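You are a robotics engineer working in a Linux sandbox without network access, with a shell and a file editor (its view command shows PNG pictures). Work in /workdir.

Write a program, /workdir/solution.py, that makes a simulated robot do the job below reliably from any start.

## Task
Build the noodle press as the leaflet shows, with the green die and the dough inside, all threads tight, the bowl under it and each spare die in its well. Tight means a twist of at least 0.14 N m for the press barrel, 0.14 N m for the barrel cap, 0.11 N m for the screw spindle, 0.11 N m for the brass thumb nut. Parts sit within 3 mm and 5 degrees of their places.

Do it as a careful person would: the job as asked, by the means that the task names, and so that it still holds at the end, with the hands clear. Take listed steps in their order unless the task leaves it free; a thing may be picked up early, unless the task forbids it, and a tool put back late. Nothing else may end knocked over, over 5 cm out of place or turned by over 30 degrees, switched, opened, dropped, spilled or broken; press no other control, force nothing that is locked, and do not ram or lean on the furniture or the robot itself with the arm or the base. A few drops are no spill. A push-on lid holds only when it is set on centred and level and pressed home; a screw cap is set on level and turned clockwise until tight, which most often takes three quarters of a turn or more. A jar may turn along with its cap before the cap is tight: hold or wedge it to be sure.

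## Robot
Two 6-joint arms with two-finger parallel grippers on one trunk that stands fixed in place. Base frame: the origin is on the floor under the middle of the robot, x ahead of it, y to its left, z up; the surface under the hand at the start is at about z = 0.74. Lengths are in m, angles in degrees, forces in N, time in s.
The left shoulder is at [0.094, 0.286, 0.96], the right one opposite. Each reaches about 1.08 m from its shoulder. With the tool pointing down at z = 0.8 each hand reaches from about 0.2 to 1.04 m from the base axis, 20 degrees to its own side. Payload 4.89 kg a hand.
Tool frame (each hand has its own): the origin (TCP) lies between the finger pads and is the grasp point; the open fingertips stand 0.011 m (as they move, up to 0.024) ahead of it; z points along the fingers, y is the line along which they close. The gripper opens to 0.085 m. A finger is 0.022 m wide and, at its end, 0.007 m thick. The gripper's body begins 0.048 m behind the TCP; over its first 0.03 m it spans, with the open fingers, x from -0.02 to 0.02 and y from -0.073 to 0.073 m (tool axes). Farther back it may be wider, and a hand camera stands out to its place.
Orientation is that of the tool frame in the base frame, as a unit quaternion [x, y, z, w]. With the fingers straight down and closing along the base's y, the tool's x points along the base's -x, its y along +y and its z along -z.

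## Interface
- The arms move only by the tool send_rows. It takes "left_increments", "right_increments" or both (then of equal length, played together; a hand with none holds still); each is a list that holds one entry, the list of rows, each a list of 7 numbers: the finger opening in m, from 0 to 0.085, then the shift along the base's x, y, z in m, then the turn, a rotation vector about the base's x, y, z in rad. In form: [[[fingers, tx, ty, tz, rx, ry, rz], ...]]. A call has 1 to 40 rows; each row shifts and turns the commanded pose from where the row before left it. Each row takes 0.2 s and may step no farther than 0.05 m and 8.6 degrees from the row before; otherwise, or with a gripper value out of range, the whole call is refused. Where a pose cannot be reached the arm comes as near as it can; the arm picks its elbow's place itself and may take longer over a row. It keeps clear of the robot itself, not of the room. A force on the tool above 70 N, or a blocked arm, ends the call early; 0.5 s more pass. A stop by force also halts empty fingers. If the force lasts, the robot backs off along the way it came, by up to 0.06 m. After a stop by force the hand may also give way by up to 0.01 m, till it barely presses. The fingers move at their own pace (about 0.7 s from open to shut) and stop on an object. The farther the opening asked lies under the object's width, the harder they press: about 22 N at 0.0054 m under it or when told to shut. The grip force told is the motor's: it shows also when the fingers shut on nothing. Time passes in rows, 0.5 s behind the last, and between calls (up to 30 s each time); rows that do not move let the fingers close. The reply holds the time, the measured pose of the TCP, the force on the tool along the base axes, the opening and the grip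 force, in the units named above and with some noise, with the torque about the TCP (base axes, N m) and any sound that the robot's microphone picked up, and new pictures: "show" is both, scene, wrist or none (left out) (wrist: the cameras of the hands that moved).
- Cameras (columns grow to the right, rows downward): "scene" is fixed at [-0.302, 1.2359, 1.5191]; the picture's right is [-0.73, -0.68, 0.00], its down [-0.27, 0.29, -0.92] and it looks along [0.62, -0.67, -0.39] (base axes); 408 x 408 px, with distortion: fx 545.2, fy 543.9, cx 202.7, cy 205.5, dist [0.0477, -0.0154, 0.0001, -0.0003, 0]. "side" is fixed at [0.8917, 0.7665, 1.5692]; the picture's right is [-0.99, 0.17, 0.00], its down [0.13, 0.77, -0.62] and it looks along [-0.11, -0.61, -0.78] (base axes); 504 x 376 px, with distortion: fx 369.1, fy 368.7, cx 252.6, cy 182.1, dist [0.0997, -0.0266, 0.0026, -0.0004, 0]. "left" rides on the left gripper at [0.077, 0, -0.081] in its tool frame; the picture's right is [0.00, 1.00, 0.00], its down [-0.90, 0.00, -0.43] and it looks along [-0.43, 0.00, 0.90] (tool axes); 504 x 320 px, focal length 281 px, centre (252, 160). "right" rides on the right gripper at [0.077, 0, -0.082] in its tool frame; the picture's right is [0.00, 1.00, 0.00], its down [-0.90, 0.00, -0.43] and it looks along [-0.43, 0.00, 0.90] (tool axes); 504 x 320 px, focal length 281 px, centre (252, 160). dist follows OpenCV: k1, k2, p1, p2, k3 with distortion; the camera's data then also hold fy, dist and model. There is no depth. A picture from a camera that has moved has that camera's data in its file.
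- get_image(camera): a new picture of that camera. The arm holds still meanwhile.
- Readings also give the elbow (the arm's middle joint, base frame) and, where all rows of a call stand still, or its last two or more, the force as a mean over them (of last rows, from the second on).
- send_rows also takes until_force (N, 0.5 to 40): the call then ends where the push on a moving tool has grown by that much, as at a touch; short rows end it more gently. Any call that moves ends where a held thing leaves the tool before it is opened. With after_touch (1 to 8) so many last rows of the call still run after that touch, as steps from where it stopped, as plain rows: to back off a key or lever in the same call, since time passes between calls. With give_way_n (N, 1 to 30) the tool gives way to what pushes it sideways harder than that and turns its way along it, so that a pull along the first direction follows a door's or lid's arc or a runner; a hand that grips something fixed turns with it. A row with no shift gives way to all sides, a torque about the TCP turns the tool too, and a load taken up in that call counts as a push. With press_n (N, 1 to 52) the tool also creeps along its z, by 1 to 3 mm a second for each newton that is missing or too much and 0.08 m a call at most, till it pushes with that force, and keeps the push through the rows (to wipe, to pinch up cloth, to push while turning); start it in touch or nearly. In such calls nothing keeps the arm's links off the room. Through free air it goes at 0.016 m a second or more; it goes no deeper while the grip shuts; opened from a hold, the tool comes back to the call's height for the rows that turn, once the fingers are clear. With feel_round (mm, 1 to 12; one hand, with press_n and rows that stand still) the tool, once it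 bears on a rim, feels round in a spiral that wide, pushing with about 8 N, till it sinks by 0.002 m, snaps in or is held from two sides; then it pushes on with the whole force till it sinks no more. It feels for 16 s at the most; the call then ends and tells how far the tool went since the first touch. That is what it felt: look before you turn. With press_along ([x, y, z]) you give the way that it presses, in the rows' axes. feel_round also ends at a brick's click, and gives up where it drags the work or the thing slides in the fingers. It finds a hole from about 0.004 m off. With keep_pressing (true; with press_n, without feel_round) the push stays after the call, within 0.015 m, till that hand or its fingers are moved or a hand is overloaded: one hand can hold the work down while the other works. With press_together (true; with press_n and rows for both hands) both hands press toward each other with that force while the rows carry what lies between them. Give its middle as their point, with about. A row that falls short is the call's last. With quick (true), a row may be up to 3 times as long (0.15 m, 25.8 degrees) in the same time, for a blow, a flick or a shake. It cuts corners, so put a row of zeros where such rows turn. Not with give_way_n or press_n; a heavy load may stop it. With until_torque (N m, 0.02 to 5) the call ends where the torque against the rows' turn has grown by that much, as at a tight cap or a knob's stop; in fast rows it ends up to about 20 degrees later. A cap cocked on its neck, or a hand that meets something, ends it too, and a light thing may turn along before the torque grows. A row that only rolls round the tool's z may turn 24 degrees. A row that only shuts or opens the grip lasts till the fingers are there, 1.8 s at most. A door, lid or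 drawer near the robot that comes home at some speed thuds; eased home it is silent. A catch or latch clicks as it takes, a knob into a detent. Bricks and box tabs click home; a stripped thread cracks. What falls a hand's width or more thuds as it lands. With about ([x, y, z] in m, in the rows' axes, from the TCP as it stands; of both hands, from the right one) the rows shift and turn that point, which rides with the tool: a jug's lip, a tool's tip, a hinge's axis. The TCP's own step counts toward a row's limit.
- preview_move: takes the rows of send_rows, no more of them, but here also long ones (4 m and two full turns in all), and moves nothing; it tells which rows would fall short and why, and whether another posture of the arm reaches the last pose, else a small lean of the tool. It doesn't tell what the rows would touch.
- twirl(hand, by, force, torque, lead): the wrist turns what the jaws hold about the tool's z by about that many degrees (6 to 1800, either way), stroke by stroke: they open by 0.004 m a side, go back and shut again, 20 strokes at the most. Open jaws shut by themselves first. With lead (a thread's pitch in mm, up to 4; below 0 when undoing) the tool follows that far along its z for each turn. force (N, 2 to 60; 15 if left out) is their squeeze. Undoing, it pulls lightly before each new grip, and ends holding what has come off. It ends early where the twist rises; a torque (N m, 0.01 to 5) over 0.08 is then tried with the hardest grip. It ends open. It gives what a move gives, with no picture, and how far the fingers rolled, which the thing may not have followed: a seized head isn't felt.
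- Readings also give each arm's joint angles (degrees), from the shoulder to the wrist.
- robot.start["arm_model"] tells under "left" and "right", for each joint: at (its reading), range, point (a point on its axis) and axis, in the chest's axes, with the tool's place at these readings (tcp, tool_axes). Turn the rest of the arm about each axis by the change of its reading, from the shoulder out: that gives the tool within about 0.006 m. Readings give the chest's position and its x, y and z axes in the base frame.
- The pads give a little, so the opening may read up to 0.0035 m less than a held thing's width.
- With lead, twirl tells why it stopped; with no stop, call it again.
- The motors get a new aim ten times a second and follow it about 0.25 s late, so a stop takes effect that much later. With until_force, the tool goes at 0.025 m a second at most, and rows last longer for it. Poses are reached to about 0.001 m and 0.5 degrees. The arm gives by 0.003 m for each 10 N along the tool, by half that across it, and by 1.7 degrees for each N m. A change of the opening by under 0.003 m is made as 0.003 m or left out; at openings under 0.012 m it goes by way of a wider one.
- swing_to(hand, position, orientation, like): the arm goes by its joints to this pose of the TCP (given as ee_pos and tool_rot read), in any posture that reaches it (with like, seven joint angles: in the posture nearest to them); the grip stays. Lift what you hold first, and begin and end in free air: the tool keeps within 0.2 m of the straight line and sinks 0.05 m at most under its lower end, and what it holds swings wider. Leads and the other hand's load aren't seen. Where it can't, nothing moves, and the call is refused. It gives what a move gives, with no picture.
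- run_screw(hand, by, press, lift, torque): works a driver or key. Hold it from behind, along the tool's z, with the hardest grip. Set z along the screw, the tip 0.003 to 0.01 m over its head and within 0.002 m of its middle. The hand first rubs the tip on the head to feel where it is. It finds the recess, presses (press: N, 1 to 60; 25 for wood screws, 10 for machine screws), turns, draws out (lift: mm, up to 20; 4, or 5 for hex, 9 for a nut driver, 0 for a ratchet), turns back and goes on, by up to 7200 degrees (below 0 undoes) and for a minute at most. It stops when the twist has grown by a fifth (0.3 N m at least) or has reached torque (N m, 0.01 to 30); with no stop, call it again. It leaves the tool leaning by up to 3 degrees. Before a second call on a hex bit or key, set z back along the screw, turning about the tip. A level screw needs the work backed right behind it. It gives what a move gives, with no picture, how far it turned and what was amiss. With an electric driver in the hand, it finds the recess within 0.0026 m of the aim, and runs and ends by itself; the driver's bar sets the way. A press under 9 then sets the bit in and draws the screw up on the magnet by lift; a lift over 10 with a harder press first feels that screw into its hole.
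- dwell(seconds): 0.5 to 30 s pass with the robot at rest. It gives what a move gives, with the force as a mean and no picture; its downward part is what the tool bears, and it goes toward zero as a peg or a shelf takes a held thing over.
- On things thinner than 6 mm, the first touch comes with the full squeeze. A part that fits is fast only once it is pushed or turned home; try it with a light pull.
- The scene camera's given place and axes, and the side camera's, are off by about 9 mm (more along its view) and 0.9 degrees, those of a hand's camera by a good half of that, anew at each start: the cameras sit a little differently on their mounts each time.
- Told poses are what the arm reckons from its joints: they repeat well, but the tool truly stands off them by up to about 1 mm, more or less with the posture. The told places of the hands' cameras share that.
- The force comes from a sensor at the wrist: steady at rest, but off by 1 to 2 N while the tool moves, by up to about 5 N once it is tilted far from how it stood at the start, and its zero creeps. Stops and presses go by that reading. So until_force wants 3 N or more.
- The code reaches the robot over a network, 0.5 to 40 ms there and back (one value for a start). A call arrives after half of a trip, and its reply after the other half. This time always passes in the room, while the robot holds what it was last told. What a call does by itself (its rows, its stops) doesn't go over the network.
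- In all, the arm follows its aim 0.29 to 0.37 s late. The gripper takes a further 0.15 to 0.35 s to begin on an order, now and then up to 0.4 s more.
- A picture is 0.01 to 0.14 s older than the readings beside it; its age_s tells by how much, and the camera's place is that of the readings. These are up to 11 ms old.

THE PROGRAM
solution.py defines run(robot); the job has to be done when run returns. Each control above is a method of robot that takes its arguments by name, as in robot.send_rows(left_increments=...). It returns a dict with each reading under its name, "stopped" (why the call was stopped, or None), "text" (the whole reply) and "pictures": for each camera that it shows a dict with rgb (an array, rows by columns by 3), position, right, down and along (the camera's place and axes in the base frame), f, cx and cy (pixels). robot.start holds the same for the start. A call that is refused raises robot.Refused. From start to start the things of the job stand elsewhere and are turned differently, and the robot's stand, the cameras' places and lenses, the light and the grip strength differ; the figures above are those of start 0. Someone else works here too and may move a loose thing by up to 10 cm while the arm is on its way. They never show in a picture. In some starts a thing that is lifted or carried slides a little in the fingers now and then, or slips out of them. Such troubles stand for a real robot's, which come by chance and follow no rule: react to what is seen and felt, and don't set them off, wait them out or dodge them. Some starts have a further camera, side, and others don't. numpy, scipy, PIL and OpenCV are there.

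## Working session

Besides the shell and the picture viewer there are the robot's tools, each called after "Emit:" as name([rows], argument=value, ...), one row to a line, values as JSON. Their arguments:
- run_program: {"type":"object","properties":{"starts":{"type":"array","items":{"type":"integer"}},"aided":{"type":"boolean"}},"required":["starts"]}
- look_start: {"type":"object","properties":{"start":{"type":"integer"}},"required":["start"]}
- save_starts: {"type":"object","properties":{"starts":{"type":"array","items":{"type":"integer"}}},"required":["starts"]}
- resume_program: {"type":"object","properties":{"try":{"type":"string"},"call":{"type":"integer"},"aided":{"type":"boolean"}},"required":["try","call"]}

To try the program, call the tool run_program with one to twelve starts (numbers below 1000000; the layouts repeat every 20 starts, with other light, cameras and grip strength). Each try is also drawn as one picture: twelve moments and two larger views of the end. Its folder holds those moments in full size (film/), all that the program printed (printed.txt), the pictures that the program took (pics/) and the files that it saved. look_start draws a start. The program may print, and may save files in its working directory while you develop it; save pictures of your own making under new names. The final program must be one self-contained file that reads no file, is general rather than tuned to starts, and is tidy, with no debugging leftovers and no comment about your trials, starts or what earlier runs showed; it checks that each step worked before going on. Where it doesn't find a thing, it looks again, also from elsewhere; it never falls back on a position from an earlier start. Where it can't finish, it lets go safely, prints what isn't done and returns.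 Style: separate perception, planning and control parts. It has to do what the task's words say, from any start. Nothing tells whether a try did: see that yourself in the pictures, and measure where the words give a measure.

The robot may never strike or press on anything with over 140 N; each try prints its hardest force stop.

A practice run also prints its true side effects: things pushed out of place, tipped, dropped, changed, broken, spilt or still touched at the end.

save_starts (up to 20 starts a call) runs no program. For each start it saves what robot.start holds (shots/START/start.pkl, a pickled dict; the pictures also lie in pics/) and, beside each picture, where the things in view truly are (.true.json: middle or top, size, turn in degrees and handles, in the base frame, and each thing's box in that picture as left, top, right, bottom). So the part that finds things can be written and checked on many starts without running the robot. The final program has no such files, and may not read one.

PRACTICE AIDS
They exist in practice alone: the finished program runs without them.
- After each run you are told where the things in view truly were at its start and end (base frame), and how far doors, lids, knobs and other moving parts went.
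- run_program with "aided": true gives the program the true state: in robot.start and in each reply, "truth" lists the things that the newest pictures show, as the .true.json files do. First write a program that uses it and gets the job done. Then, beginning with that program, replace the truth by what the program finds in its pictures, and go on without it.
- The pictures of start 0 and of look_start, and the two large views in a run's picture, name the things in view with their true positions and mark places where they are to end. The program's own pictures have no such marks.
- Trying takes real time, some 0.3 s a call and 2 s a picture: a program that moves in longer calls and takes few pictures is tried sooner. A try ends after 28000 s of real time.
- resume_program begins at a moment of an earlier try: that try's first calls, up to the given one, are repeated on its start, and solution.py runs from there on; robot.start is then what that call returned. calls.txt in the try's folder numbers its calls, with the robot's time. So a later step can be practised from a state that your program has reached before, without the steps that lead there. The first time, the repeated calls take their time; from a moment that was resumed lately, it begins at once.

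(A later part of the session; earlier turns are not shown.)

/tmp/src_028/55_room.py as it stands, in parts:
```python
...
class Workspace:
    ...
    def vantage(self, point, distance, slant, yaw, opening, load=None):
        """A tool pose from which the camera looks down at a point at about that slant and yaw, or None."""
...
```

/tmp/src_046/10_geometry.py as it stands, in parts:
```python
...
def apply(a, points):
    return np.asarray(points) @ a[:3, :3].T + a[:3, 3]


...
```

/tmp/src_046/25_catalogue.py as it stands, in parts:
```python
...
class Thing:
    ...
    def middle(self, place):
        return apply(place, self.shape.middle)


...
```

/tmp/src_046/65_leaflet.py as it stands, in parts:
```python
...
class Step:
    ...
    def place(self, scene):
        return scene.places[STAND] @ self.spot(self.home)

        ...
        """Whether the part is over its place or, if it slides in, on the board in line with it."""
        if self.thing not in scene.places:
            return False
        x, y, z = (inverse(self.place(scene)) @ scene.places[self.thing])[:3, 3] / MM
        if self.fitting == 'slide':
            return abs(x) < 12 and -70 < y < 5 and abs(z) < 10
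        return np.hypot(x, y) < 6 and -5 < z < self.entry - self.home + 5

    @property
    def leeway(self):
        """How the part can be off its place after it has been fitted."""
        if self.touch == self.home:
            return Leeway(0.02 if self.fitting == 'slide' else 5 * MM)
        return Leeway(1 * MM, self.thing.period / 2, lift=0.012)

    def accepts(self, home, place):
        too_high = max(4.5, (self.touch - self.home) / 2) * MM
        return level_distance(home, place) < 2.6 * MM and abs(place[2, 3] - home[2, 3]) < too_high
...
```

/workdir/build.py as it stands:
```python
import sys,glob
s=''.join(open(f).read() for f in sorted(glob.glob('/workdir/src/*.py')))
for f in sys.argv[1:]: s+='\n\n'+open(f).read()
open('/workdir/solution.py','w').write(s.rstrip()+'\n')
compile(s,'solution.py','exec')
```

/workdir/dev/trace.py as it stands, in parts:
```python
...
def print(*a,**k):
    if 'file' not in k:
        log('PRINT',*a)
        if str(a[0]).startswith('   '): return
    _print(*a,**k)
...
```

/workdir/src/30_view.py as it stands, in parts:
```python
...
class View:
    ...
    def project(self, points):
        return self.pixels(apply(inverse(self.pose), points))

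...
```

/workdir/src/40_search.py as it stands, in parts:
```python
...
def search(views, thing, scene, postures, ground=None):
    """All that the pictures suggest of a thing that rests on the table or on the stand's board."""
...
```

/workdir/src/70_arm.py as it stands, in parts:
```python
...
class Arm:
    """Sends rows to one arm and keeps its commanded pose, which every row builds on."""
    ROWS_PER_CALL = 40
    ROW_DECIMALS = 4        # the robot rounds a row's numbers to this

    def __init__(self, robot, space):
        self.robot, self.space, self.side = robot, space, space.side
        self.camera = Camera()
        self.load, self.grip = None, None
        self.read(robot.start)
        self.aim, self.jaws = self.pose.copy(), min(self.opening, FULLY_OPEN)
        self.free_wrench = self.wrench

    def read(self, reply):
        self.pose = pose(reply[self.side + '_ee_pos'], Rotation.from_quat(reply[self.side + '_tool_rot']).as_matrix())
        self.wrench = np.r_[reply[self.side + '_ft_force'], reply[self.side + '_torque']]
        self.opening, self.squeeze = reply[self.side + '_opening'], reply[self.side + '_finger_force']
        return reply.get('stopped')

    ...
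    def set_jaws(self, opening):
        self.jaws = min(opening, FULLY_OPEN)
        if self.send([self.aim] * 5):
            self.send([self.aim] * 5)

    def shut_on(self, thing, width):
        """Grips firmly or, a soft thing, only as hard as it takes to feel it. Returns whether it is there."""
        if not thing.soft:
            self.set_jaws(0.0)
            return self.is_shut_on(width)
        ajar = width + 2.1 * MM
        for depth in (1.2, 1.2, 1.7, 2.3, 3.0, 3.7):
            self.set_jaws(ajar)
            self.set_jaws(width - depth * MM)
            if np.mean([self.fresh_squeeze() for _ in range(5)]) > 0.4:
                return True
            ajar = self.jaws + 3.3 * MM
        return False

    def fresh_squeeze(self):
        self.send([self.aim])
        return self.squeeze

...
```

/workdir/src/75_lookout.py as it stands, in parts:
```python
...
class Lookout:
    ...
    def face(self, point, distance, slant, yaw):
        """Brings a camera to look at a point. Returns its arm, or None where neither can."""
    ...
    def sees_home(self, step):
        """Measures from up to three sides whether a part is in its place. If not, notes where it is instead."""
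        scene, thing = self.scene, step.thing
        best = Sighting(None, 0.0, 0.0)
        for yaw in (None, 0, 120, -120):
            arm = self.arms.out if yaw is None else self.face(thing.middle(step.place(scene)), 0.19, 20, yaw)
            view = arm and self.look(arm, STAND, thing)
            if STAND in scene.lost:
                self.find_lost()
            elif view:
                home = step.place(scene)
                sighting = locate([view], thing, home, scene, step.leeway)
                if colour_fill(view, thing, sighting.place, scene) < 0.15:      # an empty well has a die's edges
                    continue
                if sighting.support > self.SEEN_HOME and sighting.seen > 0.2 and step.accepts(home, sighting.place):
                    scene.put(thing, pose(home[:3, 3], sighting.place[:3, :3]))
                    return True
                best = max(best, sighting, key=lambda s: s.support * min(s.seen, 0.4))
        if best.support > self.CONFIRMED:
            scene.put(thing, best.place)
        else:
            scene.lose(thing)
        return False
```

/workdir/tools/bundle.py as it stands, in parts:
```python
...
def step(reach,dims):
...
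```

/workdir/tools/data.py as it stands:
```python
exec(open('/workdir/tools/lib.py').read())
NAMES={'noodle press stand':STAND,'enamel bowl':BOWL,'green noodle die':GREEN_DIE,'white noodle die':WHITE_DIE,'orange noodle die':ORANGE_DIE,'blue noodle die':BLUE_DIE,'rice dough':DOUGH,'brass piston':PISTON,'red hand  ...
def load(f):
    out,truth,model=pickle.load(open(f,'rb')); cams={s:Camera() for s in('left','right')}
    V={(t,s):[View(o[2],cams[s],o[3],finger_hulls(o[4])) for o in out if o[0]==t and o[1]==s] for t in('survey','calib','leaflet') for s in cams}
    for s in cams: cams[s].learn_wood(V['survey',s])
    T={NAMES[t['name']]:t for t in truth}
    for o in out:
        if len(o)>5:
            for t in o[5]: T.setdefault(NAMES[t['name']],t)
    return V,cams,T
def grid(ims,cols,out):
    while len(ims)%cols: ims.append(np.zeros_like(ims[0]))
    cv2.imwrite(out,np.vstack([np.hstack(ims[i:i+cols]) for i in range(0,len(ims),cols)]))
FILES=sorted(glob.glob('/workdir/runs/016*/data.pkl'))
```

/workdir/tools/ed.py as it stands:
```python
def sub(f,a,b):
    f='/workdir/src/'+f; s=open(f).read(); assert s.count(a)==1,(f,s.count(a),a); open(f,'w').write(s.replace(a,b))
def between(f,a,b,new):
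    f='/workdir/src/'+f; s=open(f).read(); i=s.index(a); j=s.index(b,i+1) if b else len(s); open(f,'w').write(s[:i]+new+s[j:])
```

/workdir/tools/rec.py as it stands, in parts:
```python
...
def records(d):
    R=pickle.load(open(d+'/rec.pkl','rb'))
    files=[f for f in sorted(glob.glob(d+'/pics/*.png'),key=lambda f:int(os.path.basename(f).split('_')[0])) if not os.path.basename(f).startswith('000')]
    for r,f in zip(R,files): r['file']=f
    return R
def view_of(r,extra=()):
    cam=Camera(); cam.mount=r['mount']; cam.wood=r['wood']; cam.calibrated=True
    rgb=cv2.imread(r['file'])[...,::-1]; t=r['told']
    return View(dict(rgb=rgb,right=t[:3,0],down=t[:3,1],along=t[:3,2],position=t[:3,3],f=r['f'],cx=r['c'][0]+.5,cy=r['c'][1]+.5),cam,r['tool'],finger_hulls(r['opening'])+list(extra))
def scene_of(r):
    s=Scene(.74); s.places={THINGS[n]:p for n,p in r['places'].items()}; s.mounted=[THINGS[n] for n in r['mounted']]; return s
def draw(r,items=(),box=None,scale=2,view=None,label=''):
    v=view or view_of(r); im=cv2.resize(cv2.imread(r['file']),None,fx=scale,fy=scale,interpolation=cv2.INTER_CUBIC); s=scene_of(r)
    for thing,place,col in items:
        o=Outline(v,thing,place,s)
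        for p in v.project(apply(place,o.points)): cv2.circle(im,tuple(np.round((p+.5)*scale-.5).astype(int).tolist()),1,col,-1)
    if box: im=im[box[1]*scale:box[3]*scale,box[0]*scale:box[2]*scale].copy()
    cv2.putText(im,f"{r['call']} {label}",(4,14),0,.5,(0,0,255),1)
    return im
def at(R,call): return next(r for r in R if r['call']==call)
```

```bash
cd /workdir; cat > dev/dough.py <<'EOF'
import numpy as np, pickle, time, random
STY={'F':(3.5,-1.2),'K':(3.8,-0.9),'H':(-1.2,),'L':(-0.9,)}
def run(robot):
    t=next(t for t in robot.start['truth'] if t['name']=='rice dough'); c=np.array(t['centre'])
    side='left'; out=open('out.txt','w'); T=[0]
    def rows(R,**k):
        r=robot.send_rows(**{side+'_increments':[R]},**k); r['dt']=r['clock']-T[0]; T[0]=r['clock']; return r
    p=np.array(robot.start[side+'_ee_pos'])
    def go(goal,o):
        nonlocal p
        d=np.array(goal)-p; n=int(np.linalg.norm(d)/.03)+1
        r=rows([[o,*(d/n),0,0,0]]*n+[[o,0,0,0,0,0,0]]*2); p=np.array(goal); return r
    go([c[0],c[1],.90],.046); r=go([c[0],c[1],.7896],.046)
    def jaws(o,n=3,d=0): return rows([[o/1e3,0,0,0,0,0,0]]*n+[[o/1e3,0,d/1e3,0,0,0,0],[o/1e3,0,0,0,0,0,0]]*(d!=0))
    def show(r): return f"{r[side+'_opening']*1e3:.1f}{'!' if r['stopped'] else ''}({r['dt']:.1f})"
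    def force(o,n=2):
        rs=[jaws(o,1) for _ in range(n)]
        return np.mean([r[side+'_finger_force'] for r in rs]),rs[-1][side+'_opening']*1e3
    w=34.5; y=0; rnd=random.Random(time.time())
    for i in range(240):
        s=rnd.choice(list(STY)); ny=rnd.choice([-1,0,1]); jaws(w+11,2,ny-y); d=ny-y; y=ny
        R=[jaws(w+e,5) for e in STY[s]]; ask=w+STY[s][-1]
        if R[-1]['stopped']: jaws(ask)
        f,o=force(ask); est=o+f/.6
        line=f"{i} {s} d{d} {' '.join(map(show,R))} o{o:.1f} f{f:.2f} est-w {est-w:.1f}"
        if f<.2 or est-w<-.9:
            for k in range(6):
                f,o=force(ask,6)
                if f>.3: break
                ask-=.6; jaws(ask+4.7); jaws(ask,5)
            est=o+f/.6
            if est<w-.7: line+=f' DENT {w-est:.1f} -> {est:.1f}'; w=est
        print(line,file=out,flush=True)
        if w<26: break
    jaws(46)
EOF
cp dev/dough.py solution.py
```

```text
(no output)
```

Emit:
run_program(starts=[226,219,221,223], aided=true)

```text
start 226: the program ran to its end; ended at 1766 s after 1256 calls; force stops 0; side effects: none; picture: runs/052_start226/film.png
truly, at the start (base frame, m): noodle press stand middle [0.723, -0.017, 0.79], turned -89.0 degrees; enamel bowl middle [0.609, 0.193, 0.762], turned -89.0 degrees; green noodle die middle [0.891, 0.001, 0.746], turned -117.0 degrees; white noodle die middle [0.838, -0.221, 0.746], turned -112.0 degrees; orange noodle die middle [0.71, -0.218, 0.746], turned 143.0 degrees; blue noodle die middle [0.551, 0.047, 0.746], turned -30.0 degrees; rice dough middle [0.466, 0.095, 0.761], turned -69.0 degrees; brass piston middle [0.589, 0.317, 0.754], turned -157.0 degrees; red hand wheel middle [0.49, -0.392, 0.746], turned 63.0 degrees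; press barrel middle [0.871, 0.172, 0.767], turned -94.0 degrees; barrel cap middle [0.422, 0.194, 0.754], turned -168.0 degrees; screw spindle middle [0.468, -0.151, 0.752], turned -67.0 degrees; brass thumb nut middle [0.572, -0.129, 0.749], turned 37.0 degrees; spindle holder middle [0.585, -0.24, 0.755], turned -90.0 degrees; green saucer middle [0.72, 0.3, 0.743], turned -90.0 degrees; leaflet middle [0.991, -0.279, 0.873], turned -92.0 degrees
truly, at the end (base frame, m): noodle press stand middle [0.723, -0.017, 0.79], turned -89.0 degrees; enamel bowl middle [0.609, 0.193, 0.762], turned -89.0 degrees; green noodle die middle [0.891, 0.001, 0.746], turned -117.0 degrees; white noodle die middle [0.838, -0.221, 0.746], turned -112.0 degrees; orange noodle die middle [0.71, -0.218, 0.746], turned 143.0 degrees; blue noodle die middle [0.551, 0.047, 0.746], turned -30.0 degrees; rice dough middle [0.465, 0.095, 0.761], turned -77.0 degrees; brass piston middle [0.589, 0.317, 0.754], turned -157.0 degrees; red hand wheel middle [0.49, -0.392, 0.746], turned 63.0 degrees; press barrel middle [0.871, 0.172, 0.767], turned -94.0 degrees; barrel cap middle [0.422, 0.194, 0.754], turned -168.0 degrees; screw spindle middle [0.468, -0.151, 0.752], turned -67.0 degrees; brass thumb nut middle [0.572, -0.129, 0.749], turned 37.0 degrees; spindle holder middle [0.585, -0.24, 0.755], turned -90.0 degrees; green saucer middle [0.72, 0.3, 0.743], turned -90.0 degrees; leaflet middle [0.991, -0.279, 0.873], turned -92.0 degrees

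start 219: the program ran to its end; ended at 176 s after 161 calls; force stops 1, the hardest at 70 N; side effects: none; picture: runs/052_start219/film.png
truly, at the start (base frame, m): noodle press stand middle [0.742, -0.017, 0.79], turned -93.0 degrees; enamel bowl middle [0.506, -0.035, 0.762], turned 164.0 degrees; green noodle die middle [0.582, -0.158, 0.746], turned 164.0 degrees; white noodle die middle [0.738, -0.216, 0.746], turned -141.0 degrees; orange noodle die middle [0.826, -0.237, 0.746], turned 121.0 degrees; blue noodle die middle [0.509, -0.155, 0.746], turned -178.0 degrees; rice dough middle [0.852, 0.278, 0.761], turned 122.0 degrees; brass piston middle [0.495, 0.283, 0.754], turned 11.0 degrees; red hand wheel middle [0.569, -0.368, 0.746], turned 180.0 degrees; press barrel middle [0.58, 0.426, 0.767], turned 149.0 degrees; barrel cap middle [0.581, 0.112, 0.754], turned 161.0 degrees; screw spindle middle [0.475, -0.249, 0.752], turned -167.0 degrees; brass thumb nut middle [0.745, -0.349, 0.749], turned -79.0 degrees; spindle holder middle [0.585, -0.24, 0.755], turned -90.0 degrees; green saucer middle [0.72, 0.3, 0.743], turned -90.0 degrees
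truly, at the end (base frame, m): noodle press stand middle [0.742, -0.017, 0.79], turned -93.0 degrees; enamel bowl middle [0.506, -0.035, 0.762], turned 164.0 degrees; green noodle die middle [0.582, -0.158, 0.746], turned 164.0 degrees; white noodle die middle [0.738, -0.216, 0.746], turned -141.0 degrees; orange noodle die middle [0.826, -0.237, 0.746], turned 121.0 degrees; blue noodle die middle [0.509, -0.155, 0.746], turned -178.0 degrees; rice dough middle [0.894, 0.356, 0.761], turned 116.0 degrees; brass piston middle [0.495, 0.283, 0.754], turned 11.0 degrees; red hand wheel middle [0.569, -0.368, 0.746], turned 180.0 degrees; press barrel middle [0.58, 0.426, 0.767], turned 149.0 degrees; barrel cap middle [0.581, 0.112, 0.754], turned 161.0 degrees; screw spindle middle [0.475, -0.249, 0.752], turned -167.0 degrees; brass thumb nut middle [0.745, -0.349, 0.749], turned -79.0 degrees; green saucer middle [0.72, 0.3, 0.743], turned -90.0 degrees; spindle holder middle [0.585, -0.24, 0.755], turned -90.0 degrees

start 221: the program ran to its end; ended at 1842 s after 1422 calls; force stops 0; side effects: none; picture: runs/052_start221/film.png
truly, at the start (base frame, m): noodle press stand middle [0.675, 0.06, 0.79], turned -88.0 degrees; enamel bowl middle [0.469, 0.354, 0.762], turned -32.0 degrees; green noodle die middle [0.85, 0.006, 0.746], turned 102.0 degrees; white noodle die middle [0.467, 0.045, 0.746], turned 79.0 degrees; orange noodle die middle [0.477, -0.068, 0.746], turned 121.0 degrees; blue noodle die middle [0.618, -0.228, 0.746], turned -34.0 degrees; rice dough middle [0.801, 0.236, 0.761], turned -177.0 degrees; brass piston middle [0.513, 0.116, 0.754], turned 2.0 degrees; red hand wheel middle [0.489, -0.37, 0.746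], turned -1.0 degrees; press barrel middle [0.82, 0.339, 0.767], turned -147.0 degrees; barrel cap middle [0.377, 0.076, 0.754], turned -69.0 degrees; screw spindle middle [0.342, -0.126, 0.752], turned 101.0 degrees; brass thumb nut middle [0.675, -0.328, 0.749], turned 18.0 degrees; spindle holder middle [0.535, -0.19, 0.755], turned -90.0 degrees; green saucer middle [0.67, 0.35, 0.743], turned -90.0 degrees; leaflet middle [0.925, -0.269, 0.873], turned -99.0 degrees
truly, at the end (base frame, m): noodle press stand middle [0.675, 0.06, 0.79], turned -88.0 degrees; enamel bowl middle [0.469, 0.354, 0.762], turned -32.0 degrees; green noodle die middle [0.85, 0.006, 0.746], turned 102.0 degrees; white noodle die middle [0.467, 0.045, 0.746], turned 79.0 degrees; orange noodle die middle [0.477, -0.068, 0.746], turned 121.0 degrees; blue noodle die middle [0.618, -0.228, 0.746], turned -34.0 degrees; rice dough middle [0.8, 0.234, 0.761], turned -180.0 degrees; brass piston middle [0.513, 0.116, 0.754], turned 2.0 degrees; red hand wheel middle [0.489, -0.37, 0.746], turned -1.0 degrees; press barrel middle [0.82, 0.339, 0.767], turned -147.0 degrees; barrel cap middle [0.377, 0.076, 0.754], turned -69.0 degrees; screw spindle middle [0.342, -0.126, 0.752], turned 101.0 degrees; brass thumb nut middle [0.675, -0.328, 0.749], turned 18.0 degrees; green saucer middle [0.67, 0.35, 0.743], turned -90.0 degrees; spindle holder middle [0.535, -0.19, 0.755], turned -90.0 degrees; leaflet middle [0.925, -0.269, 0.873], turned -99.0 degrees

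start 223: the program ran to its end; ended at 1747 s after 1306 calls; force stops 0; side effects: none; picture: runs/052_start223/film.png
truly, at the start (base frame, m): noodle press stand middle [0.669, -0.092, 0.79], turned -91.0 degrees; enamel bowl middle [0.338, 0.084, 0.762], turned -38.0 degrees; green noodle die middle [0.77, -0.452, 0.746], turned 59.0 degrees; white noodle die middle [0.486, -0.216, 0.746], turned 88.0 degrees; orange noodle die middle [0.862, -0.013, 0.746], turned 1.0 degrees; blue noodle die middle [0.687, -0.434, 0.746], turned 133.0 degrees; rice dough middle [0.588, 0.216, 0.761], turned -52.0 degrees; brass piston middle [0.466, 0.334, 0.754], turned -1.0 degrees; red hand wheel middle [0.389, -0.466, 0.746], turned -179.0 degrees; press barrel middle [0.751, 0.144, 0.767], turned 99.0 degrees; barrel cap middle [0.499, -0.109, 0.754], turned 4.0 degrees; screw spindle middle [0.349, -0.208, 0.752], turned -156.0 degrees; brass thumb nut middle [0.707, -0.288, 0.749], turned -51.0 degrees; spindle holder middle [0.535, -0.29, 0.755], turned -90.0 degrees; green saucer middle [0.67, 0.25, 0.743], turned -90.0 degrees
truly, at the end (base frame, m): noodle press stand middle [0.669, -0.092, 0.79], turned -91.0 degrees; enamel bowl middle [0.338, 0.084, 0.762], turned -38.0 degrees; green noodle die middle [0.77, -0.452, 0.746], turned 59.0 degrees; white noodle die middle [0.486, -0.216, 0.746], turned 88.0 degrees; orange noodle die middle [0.862, -0.013, 0.746], turned 1.0 degrees; blue noodle die middle [0.687, -0.434, 0.746], turned 133.0 degrees; rice dough middle [0.592, 0.217, 0.761], turned -51.0 degrees; brass piston middle [0.466, 0.334, 0.754], turned -1.0 degrees; red hand wheel middle [0.389, -0.466, 0.746], turned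 -179.0 degrees; press barrel middle [0.751, 0.144, 0.767], turned 99.0 degrees; barrel cap middle [0.499, -0.109, 0.754], turned 4.0 degrees; screw spindle middle [0.349, -0.208, 0.752], turned -156.0 degrees; brass thumb nut middle [0.707, -0.288, 0.749], turned -51.0 degrees; green saucer middle [0.67, 0.25, 0.743], turned -90.0 degrees; spindle holder middle [0.535, -0.29, 0.755], turned -90.0 degrees
```

```bash
cd /workdir; cat > /tmp/d3.py <<'EOF'
import re,sys,collections,numpy as np
exec(open('/workdir/dev/dough.py').read().split('def run')[0])
for fn in sys.argv[1:]:
    w=34.5; D=collections.defaultdict(list); print(fn)
    for l in open(fn):
        s=l.split()[1]; o=float(re.search(r' o([\d.]+)',l)[1]); f=float(re.search(r' f([\d.]+)',l)[1])
        D[s].append((o-w-STY[s][-1],f,'!' in l,'DENT' in l))
        if '!' in l or 'DENT' in l: print('     ',l.strip())
        m=re.search(r'-> ([\d.]+)',l)
        if m: w=float(m[1])
    for s in sorted(D):
        a=np.array(D[s],float); print('  ',s,len(a),'deep',int((a[:,0]<-.9).sum()),'f pct',np.percentile(a[:,1],[10,50,90]).round(2),'o',np.percentile(a[:,0],[10,50,90]).round(1),'!',int(a[:,2].sum()),'dent',int(a[:,3].sum()))
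EOF
python3 /tmp/d3.py runs/052*/out.txt
```

```text
runs/052_start219/out.txt
      0 L d0 33.3(2.1) o33.3 f0.05 est-w -1.1 DENT 4.0 -> 30.5
      1 F d-1 34.6(1.8) 29.1(2.0) o29.1 f0.10 est-w -1.2 DENT 4.2 -> 26.3
      2 K d2 30.4(2.0) 25.3(2.0) o25.3 f0.10 est-w -0.8 DENT 3.9 -> 22.4
   F 1 deep 0 f pct [0.1 0.1 0.1] o [-0.2 -0.2 -0.2] ! 0 dent 1
   K 1 deep 0 f pct [0.1 0.1 0.1] o [-0.1 -0.1 -0.1] ! 0 dent 1
   L 1 deep 0 f pct [0.05 0.05 0.05] o [-0.3 -0.3 -0.3] ! 0 dent 1
runs/052_start221/out.txt
   F 66 deep 0 f pct [0.57 0.95 1.2 ] o [0.3 0.3 0.6] ! 0 dent 0
   H 52 deep 0 f pct [0.6  0.88 1.2 ] o [0.3 0.3 0.6] ! 0 dent 0
   K 59 deep 0 f pct [0.1  0.4  1.16] o [0.3 0.3 0.3] ! 0 dent 0
   L 63 deep 0 f pct [0.1  0.45 0.94] o [0.3 0.3 0.3] ! 0 dent 0
runs/052_start223/out.txt
   F 65 deep 0 f pct [0.65 0.9  1.25] o [-0.2  0.4  0.7] ! 0 dent 0
   H 55 deep 0 f pct [0.55 0.9  1.1 ] o [-0.2  0.4  0.7] ! 0 dent 0
   K 64 deep 0 f pct [0.17 0.72 1.18] o [0.1 0.4 0.4] ! 0 dent 0
   L 56 deep 0 f pct [0.1  0.62 1.08] o [0.1 0.4 0.4] ! 0 dent 0
runs/052_start226/out.txt
   F 43 deep 0 f pct [0.5  0.85 1.08] o [-0.   0.3  0.6] ! 0 dent 0
   H 71 deep 1 f pct [0.5  0.85 1.15] o [-0.   0.3  0.6] ! 0 dent 0
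   K 72 deep 0 f pct [0.21 0.7  1.14] o [0.  0.3 0.3] ! 0 dent 0
   L 54 deep 0 f pct [0.1  0.72 1.09] o [0.  0.3 0.3] ! 0 dent 0
```

```bash
cd /workdir; python3 - <<'EOF'
exec(open('/workdir/tools/ed.py').read())
between('70_arm.py','        ajar = width + 2.1 * MM\n','    def fresh_squeeze','''        for depth in (1.2, 1.2, 1.2, 1.6, 2.1, 2.7, 3.3):
            self.set_jaws(width - depth * MM + self.GENTLE_STROKE)
            self.set_jaws(width - depth * MM)
            if np.mean([self.fresh_squeeze() for _ in range(5)]) > 0.35:
                return True
        return False

''')
sub('70_arm.py','''    ROW_DECIMALS = 4        # the robot rounds a row's numbers to this
''','''    ROW_DECIMALS = 4        # the robot rounds a row's numbers to this
    GENTLE_STROKE = 0.0047  # long enough for the fingers to make it without overshooting
''')
EOF
awk '/>> do dough/,/>> do piston/' runs/047_start218/log.txt | grep -v "miss \[\|send_rows left {} 1 \|send_rows right {} 1 " | cut -c1-170 | sed -n 10,75p
```

```text
[228] pic left
[229] send_rows left {'until_force': 7.0} 7 [617.5 146.8  70. ] F [ 0.3 -0.3 -0.9] open 33.3 0.6 
[229] >> hover_over  t=646
[230] send_rows left {} 23 [ 760.8 -102.2  253.3] F [ 0.9  0.1 -0.3] open 33.3 0.7 
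[231] send_rows left {'until_force': 8.0} 2 [ 761.5 -101.4  245.6] F [ 0.1 -0.6  0.1] open 33.3 0.6 
[232] send_rows left {} 2 [ 761.5 -101.4  245.8] F [-0.2 -0.5  0.3] open 33.3 1.1 
[233] pic left
[233]    locate stand sup 0.72 seen 0.58 moved [-0.  -0.1  0. ] 0.0° err[0.1 1.9 0.1] tilt 0/0
[233]    imprint 0 L0 0.72
[234] send_rows left {} 2 [ 761.6 -103.1  243.7] F [0.3 0.1 0.1] open 33.3 0.8 
[235] send_rows left {} 2 [ 761.4 -101.7  244.5] F [0.2 0.5 0.1] open 33.3 0.8 
[236] send_rows left {'until_force': 3.0} 26 [ 761.2 -101.6  209. ] F [ 0.  -0.5 -0.1] open 33.3 0.6 
[237] pic left
[237]    locate stand sup 0.68 seen 0.55 moved [ 0.1 -0.3  0. ] 0.0° err[0.3 1.6 0.1] tilt 0/0
[237] >> let_go  t=659
[238] send_rows left {} 5 [ 761.2 -101.6  209.1] F [ 0.  -0.5  0.3] open 45.1 0.1 
[239] send_rows left {} 7 [ 761.  -101.8  259.5] F [ 0.1 -0.4  0.2] open 45.1 0.1 
[239] >> sees_home dough t=662
[240] pic left
[240]    locate stand sup 0.73 seen 0.62 moved [-0.2  0.3  0. ] 0.0° err[0.  1.9 0.2] tilt 0/0
[240]    locate dough sup 0.38 seen 0.48 moved [ 1.  -0.   8.1] 0.0° err[1.1 0.9 8.3] tilt 0/0
[241] send_rows left {} 6 [711.9 -75.9 283.4] F [0.4 0.  0.1] open 45.1 0.1 
[242] pic left
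[242]    locate stand sup 0.72 seen 0.65 moved [-0.   0.3  0. ] 0.0° err[0.  2.2 0.2] tilt 0/0
[242]    locate dough sup 0.00 seen 0.00 moved [ -1.   1. -12.] 0.0° err[ -0.9   2.2 -11.8] tilt 0/0
[243] send_rows left {} 8 [ 705.6 -104.4  284.3] F [-0.5 -0.3  0.4] open 45.1 0.1 
[244] pic left
[244]    locate stand sup 0.74 seen 0.68 moved [ 0.4 -0.5  0. ] 0.0° err[0.4 1.7 0.2] tilt 0/0
[244]    locate dough sup 0.38 seen 0.38 moved [1.  0.2 8.3] 0.0° err[1.5 0.9 8.5] tilt 0/0
[245] send_rows left {} 18 [774.3 -48.  284.3] F [ 0.3 -0.4 -0.3] open 45.1 0.0 
[246] pic left
[246]    locate stand sup 0.74 seen 0.53 moved [-0.4  0.6 -0. ] 0.1° err[0.1 2.3 0.2] tilt 0/0
[246]    locate thumb nut sup 0.79 seen 1.00 moved [-0.9  0.1 -0. ] 0.0° err[ 0.2  1.7 -0.1] tilt 0/0
[246]    locate dough sup 0.30 seen 0.37 moved [-1.2  1.   7.7] 0.0° err[-1.   2.4  7.9] tilt 0/0
[246] PRINT Trouble: the dough is not fast in its place
[246] >> recover  t=670
[246] >> do dough t=670
[246] >> find dough t=670
[246] >> sees_home dough t=670
[247] pic left
[247]    locate stand sup 0.73 seen 0.53 moved [ 0.1 -0.1 -0. ] 0.0° err[0.1 2.2 0.2] tilt 0/0
[247]    locate thumb nut sup 0.78 seen 1.00 moved [-0.8 -0.  -0. ] 0.0° err[ 0.3  1.6 -0.1] tilt 0/0
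[247]    locate dough sup 0.30 seen 0.37 moved [-1.1  1.   9.2] 0.0° err[-0.8  2.2  9.4] tilt 0/0
[248] send_rows left {} 14 [711.9 -76.3 283.4] F [ 0.1 -0.5  0.4] open 45.1 0.0 
[249] pic left
[249]    locate stand sup 0.73 seen 0.65 moved [-0.2 -0.1  0. ] 0.2° err[-0.   2.1  0.2] tilt 0/0
[249]    locate dough sup 0.00 seen 0.00 moved [ -1.   1. -12.] 0.0° err[ -1.    2.1 -11.8] tilt 0/0
[250] send_rows left {} 8 [ 705.4 -103.7  283.9] F [ 0.3 -0.3  1. ] open 45.1 0.1 
[251] pic left
[251]    locate stand sup 0.76 seen 0.69 moved [ 0.1 -0.3  0. ] 0.1° err[0.  1.8 0.3] tilt 0/0
[251]    locate dough sup 0.00 seen 0.00 moved [ -1.   0. -12.] 0.0° err[ -0.9   0.8 -11.7] tilt 0/0
[252] send_rows left {} 18 [773.8 -48.1 283.8] F [ 0.4 -0.3  0. ] open 45.1 0.0 
[253] pic left
[253]    locate stand sup 0.74 seen 0.53 moved [ 0.2  0.7 -0. ] 0.1° err[0.3 2.4 0.3] tilt 0/0
[253]    locate thumb nut sup 0.78 seen 1.00 moved [-0.7  0.1 -0. ] 0.0° err[ 0.4  1.7 -0.1] tilt 0/0
[253]    locate dough sup 0.34 seen 0.35 moved [-0.   0.   7.9] 0.0° err[0.3 1.4 8.1] tilt 0/0
[254] send_rows left {} 27 [777.2 -72.4 254.1] F [ 1.4  0.4 -0.5] open 45.1 0.0 
[255] pic left
[255]    search dough score 0.00 
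[255]    search dough score 0.00 
[256] send_rows left {} 9 [760.2 -68.  253.6] F [ 1.1  0.5 -0.4] open 45.1 0.0 
[257] pic left
[257]    search dough score 0.00 
[257]    search dough score 0.00 
[258] send_rows left {} 19 [503.5 149.9 251.7] F [ 0.8 -0.2 -0.8] open 45.1 0.1 
[259] pic left
```

```bash
cd /workdir; awk '/>> do dough/,/>> do piston/' runs/047_start218/log.txt | grep "locate dough\|PRINT\|>> " | cut -c1-170 | tail -22; cat > /tmp/v1.py <<'EOF'
exec(open('/workdir/tools/rec.py').read())
R=records('runs/047_start218'); ims=[]
for c in (240,244,246,247):
    r=at(R,c); s=scene_of(r); home=STEPS[6].place(s); v=view_of(r); u=v.project(apply(home,[[0,0,.06]]))[0].astype(int)
    box=(max(u[0]-60,0),max(u[1]-60,0),max(u[0]-60,0)+120,max(u[1]-60,0)+120)
    ims.append(draw(r,[],box,3)); ims.append(draw(r,[(DOUGH,home,(0,255,0))],box,3))
grid(ims[::2]+ims[1::2],4,'view/a.png')
EOF
python3 /tmp/v1.py
```

```text
[246] >> do dough t=670
[246] >> find dough t=670
[246] >> sees_home dough t=670
[247]    locate dough sup 0.30 seen 0.37 moved [-1.1  1.   9.2] 0.0° err[-0.8  2.2  9.4] tilt 0/0
[249]    locate dough sup 0.00 seen 0.00 moved [ -1.   1. -12.] 0.0° err[ -1.    2.1 -11.8] tilt 0/0
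[251]    locate dough sup 0.00 seen 0.00 moved [ -1.   0. -12.] 0.0° err[ -0.9   0.8 -11.7] tilt 0/0
[253]    locate dough sup 0.34 seen 0.35 moved [-0.   0.   7.9] 0.0° err[0.3 1.4 8.1] tilt 0/0
[327] >> sees_home dough t=800
[328] >> find stand t=802
[332]    locate dough sup 0.00 seen 0.00 moved [ -1.   1. -12.] 0.0° err[ -0.8   2.  -12. ] tilt 0/0
[334]    locate dough sup 0.34 seen 0.38 moved [1.  0.2 8. ] 0.0° err[1.6 1.3 8.1] tilt 0/0
[336]    locate dough sup 0.34 seen 0.37 moved [-1.  1.  9.] 0.0° err[-0.6  2.4  9.1] tilt 0/0
[336] PRINT Trouble: the dough is nowhere to be seen
[336] >> recover  t=819
[336] >> do dough t=819
[336] >> find stand t=819
[338] >> find dough t=825
[338] >> sees_home dough t=825
[339]    locate dough sup 0.84 seen 0.62 moved [0.4 1.2 3.9] 0.0° err[0.5 1.9 3.9] tilt 0/0
[339] >> sees_home dough t=826
[340]    locate dough sup 0.84 seen 0.67 moved [0.7 1.2 3.8] 0.0° err[0.7 1.9 3.8] tilt 0/0
[340] >> do piston t=827
```

View /workdir/view/a.png

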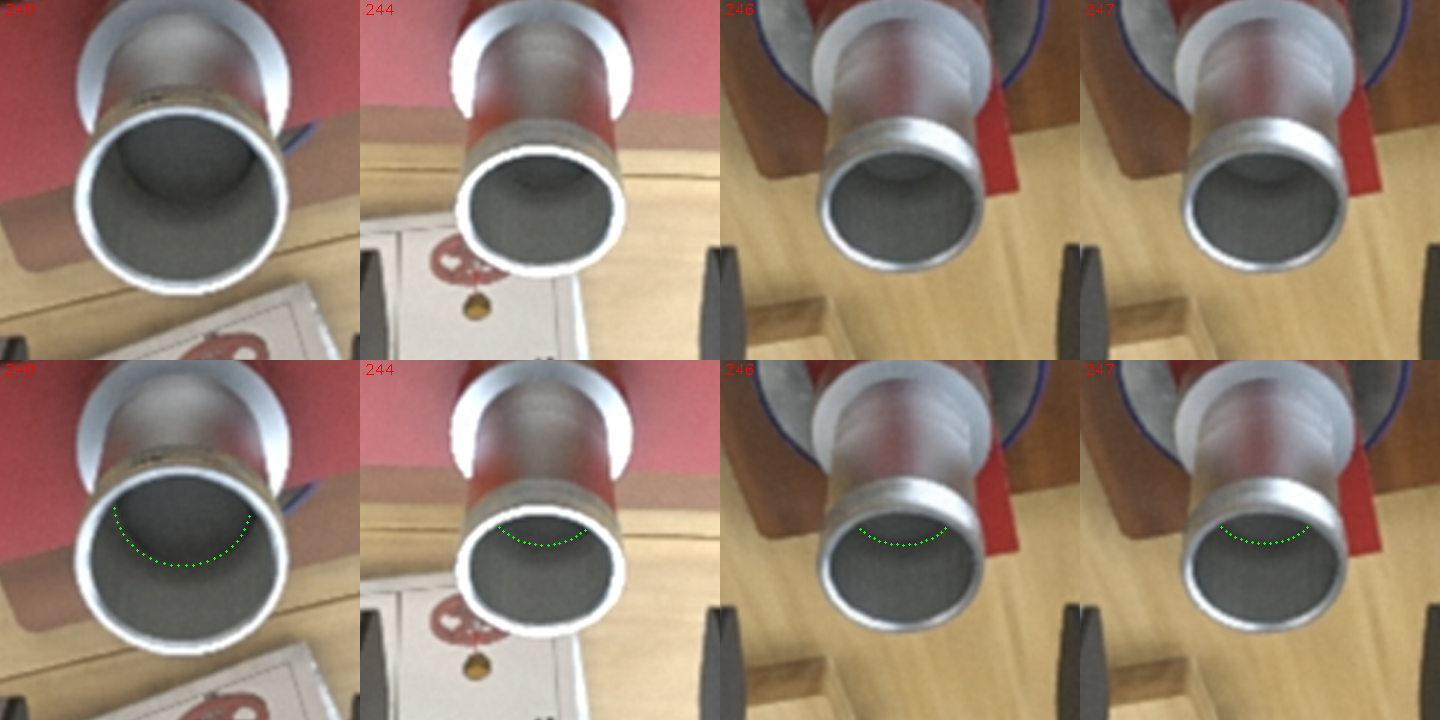

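```bash
cd /workdir; cat > /tmp/s1.py <<'EOF'
import glob,re,collections,numpy as np
D=collections.defaultdict(list)
for f in sorted(glob.glob('runs/03[0-6]*/log.txt')+glob.glob('runs/04[67]*/log.txt')):
    L=open(f).read().split('\n')
    for i,l in enumerate(L):
        m=re.search(r'>> sees_home (.*) t=',l)
        if not m: continue
        n=m[1]; S=[]; j=i+1
        while j<len(L) and '>> ' not in L[j] and 'PRINT' not in L[j]:
            k=re.search(r'locate '+n+r' sup ([\d.]+) seen ([\d.]+)',L[j])
            if k: S.append((float(k[1]),float(k[2])))
            j+=1
        D[n].append((S,j<len(L) and 'not fast' in L[j],f.split('/')[1]))
for n,R in D.items():
    first=[S[0][0] for S,_,_ in R if S]; last=[S[-1][0] for S,bad,_ in R if S and not bad]
    print(f'{n:11s} n{len(R)} views',dict(sorted(collections.Counter(len(S) for S,_,_ in R).items())),'first',np.percentile(first,[0,5,25,50]).round(2),'accepted',np.percentile(last,[0,5,25,50]).round(2),[r for _,bad,r in R if bad])
EOF
python3 /tmp/s1.py; grep -B9 -A3 "fingers missed" runs/047_start215/log.txt runs/047_start223/log.txt | grep -v "miss \[" | cut -c6-200;  grep -B12 -A12 "no clear way" runs/047_start229/log.txt | grep -v "miss \[" | cut -c1-170
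```

```text
orange die  n107 views {1: 99, 2: 8} first [0.   0.72 0.79 0.84] accepted [0.66 0.74 0.79 0.83] []
blue die    n108 views {1: 100, 2: 7, 5: 1} first [0.   0.73 0.78 0.83] accepted [0.73 0.75 0.79 0.82] []
white die   n108 views {1: 101, 2: 6, 3: 1} first [0.   0.68 0.76 0.79] accepted [0.66 0.72 0.76 0.79] []
bowl        n118 views {1: 107, 2: 7, 4: 4} first [0.49 0.52 0.62 0.76] accepted [0.49 0.52 0.62 0.76] ['046_start215', '046_start215']
green die   n61 views {1: 60, 5: 1} first [0.48 0.63 0.68 0.7 ] accepted [0.59 0.64 0.68 0.71] []
barrel      n71 views {0: 4, 1: 58, 4: 9} first [0.   0.   0.71 0.74] accepted [0.26 0.32 0.71 0.74] []
dough       n63 views {0: 1, 1: 59, 4: 2, 5: 1} first [0.15 0.43 0.69 0.76] accepted [0.34 0.52 0.72 0.77] ['047_start218']
piston      n58 views {1: 58} first [0.49 0.53 0.59 0.64] accepted [0.49 0.53 0.59 0.64] []
cap         n61 views {1: 56, 4: 5} first [0.67 0.71 0.73 0.76] accepted [0.67 0.71 0.74 0.77] []
spindle     n67 views {1: 51, 4: 16} first [0.   0.   0.64 0.68] accepted [0.28 0.31 0.64 0.69] []
wheel       n75 views {0: 5, 1: 48, 2: 1, 4: 21} first [0.   0.   0.33 0.64] accepted [0.   0.34 0.4  0.64] []
thumb nut   n50 views {1: 47, 2: 1, 4: 2} first [0.59 0.63 0.69 0.74] accepted [0.59 0.63 0.7  0.74] []
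047_start215/log.txt-[138]    locate bowl sup 0.81 seen 0.91 moved [-0.6 -0.3  0. ] 0.0° err[-1.2  0.3 -0.1] tilt 0/0
047_start215/log.txt-[138] >> take bowl  t=350
047_start215/log.txt-[139] send_rows right {} 6 [680.8 175.9  79.7] F [ 1.1  0.3 -0.1] open 20.3 0.0 
047_start215/log.txt-[140] send_rows right {'until_force': 5.0} 10 [685.7 184.1  50.9] F [ 1.4  0.4 -0.5] open 20.3 0.1 
047_start215/log.txt-[141] send_rows right {} 5 [685.7 184.1  50.9] F [ 1.4  0.4 -0.1] open 0.0 32.3 
047_start215/log.txt-[142] send_rows right {} 5 [685.7 184.1  50.9] F [ 1.3  0.4 -0.3] open 19.9 0.0 
047_start215/log.txt-[143] send_rows right {} 8 [676.5 167.9 108.4] F [ 1.   0.2 -0.8] open 19.9 0.0 
047_start215/log.txt:[143] PRINT Trouble: the fingers missed the bowl
047_start215/log.txt-[143] >> recover  t=355
047_start215/log.txt-[143] >> do bowl t=355
047_start215/log.txt-[143] >> find bowl t=355

047_start223/log.txt-[216]    locate piston sup 0.83 seen 1.00 moved [-0.1 -0.1  0. ] 0.0° err[0.5 0.7 0.1] tilt 0/0
047_start223/log.txt-[216] >> take piston  t=530
047_start223/log.txt-[217] send_rows left {} 6 [465.9 334.5  71.7] F [-0.8 -0.2  0.4] open 25.2 0.1 
047_start223/log.txt-[218] send_rows left {'until_force': 5.0} 10 [467.3 334.7  42. ] F [-1.2 -0.1  0.1] open 25.2 0.1 
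047_start223/log.txt-[219] send_rows left {} 5 [467.  334.8  41. ] F [-1.  -0.1  0.2] open 0.0 29.2 
047_start223/log.txt-[220] send_rows left {} 5 [467.  334.8  41. ] F [-1.  -0.1  0.1] open 24.8 0.0 
047_start223/log.txt-[221] send_rows left {} 7 [467.2 335.  101.6] F [-0.9  0.1 -0.1] open 24.8 0.0 
047_start223/log.txt:[221] PRINT Trouble: the fingers missed the piston
047_start223/log.txt-[221] >> recover  t=535
047_start223/log.txt-[221] >> do piston t=535
047_start223/log.txt-[221] >> find piston t=535
[178] pic left
[178]    locate cap sup 0.76 seen 1.00 moved [-1.5  0.  -0. ] 0.0° err[-2.6 -0.2 -0.4] tilt 0/0
[178]    locate dough sup 0.88 seen 1.00 moved [-1.1 -0.3  0. ] 0.0° err[-0.4 -0.7  0. ] tilt 0/0
[178]    locate thumb nut sup 0.76 seen 1.00 moved [-0.   0.3 -0. ] 0.0° err[-1.  -0.7  0.2] tilt 0/0
[178]    imprint 0 L0 0.68
[179] send_rows left {} 2 [747.1 124.3  82.3] F [ 1.8  0.7 -3.8] open 44.5 27.3 
[180] send_rows left {'until_force': 3.0} 21 [748.2 123.8  57.8] F [ 1.6  0.9 -4.1] open 44.5 28.0 stopped in row 21 (left hand): the force on the tool changed by as much
[180] >> let_go  t=419
[181] send_rows left {} 5 [748.1 123.9  57.8] F [ 1.7  0.7 -0.2] open 56.0 0.1 
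[182] send_rows left {} 5 [765.5 133.9  73.1] F [ 1.8  0.5 -0.4] open 56.0 0.1 
[182] PRINT Trouble: the left arm has no clear way
[182] >> recover  t=424
[183] send_rows left {'until_force': 7.0} 7 [767.2 135.9  75.9] F [ 1.8  0.4 -0.5] open 56.0 0.1 
[184] send_rows left {'until_force': 5.0} 8 [766.1 136.4  96.2] F [ 1.3  0.4 -1.3] open 56.0 0.1 
[184] >> do barrel t=426
[185] send_rows left {} 21 [728.7 114.1 134.6] F [1.5 0.1 1.2] open 56.0 0.0 
[186] send_rows left {} 2 [740.5 118.6 144.3] F [ 1.  -0.2 -0.3] open 56.0 0.1 
[187] pic left
[187]    locate saucer sup 0.96 seen 0.88 moved [0.1 0.6 0. ] 0.0° err[-0.6  0.6  0.3] tilt 0/0
[187]    locate barrel sup 0.71 seen 1.00 moved [-0.2 -0.1 -0. ] 0.0° err[-0.6 -0.7 -0. ] tilt 0/0
[187] >> take barrel  t=431
[188] send_rows left {} 6 [740.5 120.1 114.5] F [1.4 0.1 0.8] open 56.0 0.0 
```

```bash
cd /workdir; python3 - <<'EOF'
exec(open('/workdir/tools/ed.py').read())
sub('65_leaflet.py','''    @property
    def leeway(self):''','''    def vantage(self, scene):
        """The point to look at, the distance and the slant for seeing the part in its place."""
        distance, slant = (0.24, 0) if self.fitting == 'feed' else (0.19, 20)
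        return self.thing.middle(self.place(scene)), distance, slant

    @property
    def leeway(self):''')
sub('75_lookout.py','self.face(thing.middle(step.place(scene)), 0.19, 20, yaw)','self.face(*step.vantage(scene), yaw)')
EOF
cat > /tmp/s2.py <<'EOF'
import glob,re,collections,numpy as np
rows=[]
for f in sorted(glob.glob('runs/02[3-9]*/log.txt')+glob.glob('runs/03[0-5]*/log.txt')+glob.glob('runs/04[67]*/log.txt')):
    L=open(f).read().split('\n')
    for i,l in enumerate(L):
        m=re.search(r'Trouble: the (.*) left the fingers',l)
        if not m: continue
        j=i
        while j>0 and 'send_rows' not in L[j]: j-=1
        k=i
        while k>0 and '>> take' not in L[k]: k-=1
        p=re.search(r'\} (\d+) \[\s*([-\d.]+)\s+([-\d.]+)\s+([-\d.]+)\s*\]',L[j]); r=re.search(r'in row (\d+)',L[j])
        q=next((re.search(r'\} (\d+) \[\s*([-\d.]+)\s+([-\d.]+)\s+([-\d.]+)\s*\]',x) for x in L[k:] if "until_force': 5" in x),None)
        if not p or not q: continue
        P=np.array([float(p[a]) for a in (2,3,4)]);Q=np.array([float(q[a]) for a in (2,3,4)])
        lost=any('nowhere' in x and m[1] in x for x in L[i:i+400])
        rows.append((round(P[2]-Q[2]),round(np.linalg.norm((P-Q)[:2])),m[1],r and r[1],p[1],lost,f.split('/')[1]))
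rows.sort(); print(len(rows))
print(np.percentile([r[0] for r in rows],[10,25,50,75,90]))
for r in rows:
    if r[0]>120 or r[5]: print(*r)
EOF
python3 /tmp/s2.py
```

```text
37
[ 50.2 110.  125.  208.  298. ]
19 0 spindle 7 7 True 028_start144
78 95 barrel 15 15 True 030_start160
123 294 blue die 19 23 False 047_start215
124 4 bowl 7 19 False 030_start157
125 7 blue die 7 23 False 031_start160
125 8 piston 6 24 False 047_start220
125 78 bowl 10 21 False 046_start213
125 184 green die 14 19 False 047_start220
125 229 white die 16 26 False 028_start144
126 181 white die 15 21 False 030_start160
136 273 cap 11 12 True 030_start159
168 342 barrel 18 18 True 046_start215
179 0 piston 8 24 False 047_start218
185 0 wheel 8 32 False 028_start149
194 281 dough None 2 False 047_start219
202 1 cap 9 22 False 028_start144
208 355 cap 10 20 True 030_start157
213 3 spindle 19 23 True 030_start158
248 1 thumb nut 10 27 False 046_start216
288 0 thumb nut 12 27 False 047_start220
298 24 wheel 14 32 False 028_start149
298 83 wheel 17 39 False 035_start183
298 219 wheel 22 30 False 047_start227
298 249 wheel 25 36 False 035_start183
298 422 thumb nut 7 24 True 030_start161
299 407 wheel 28 32 True 047_start215
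```

```bash
cd /workdir; python3 build.py dev/trace.py
```

```text
(no output)
```

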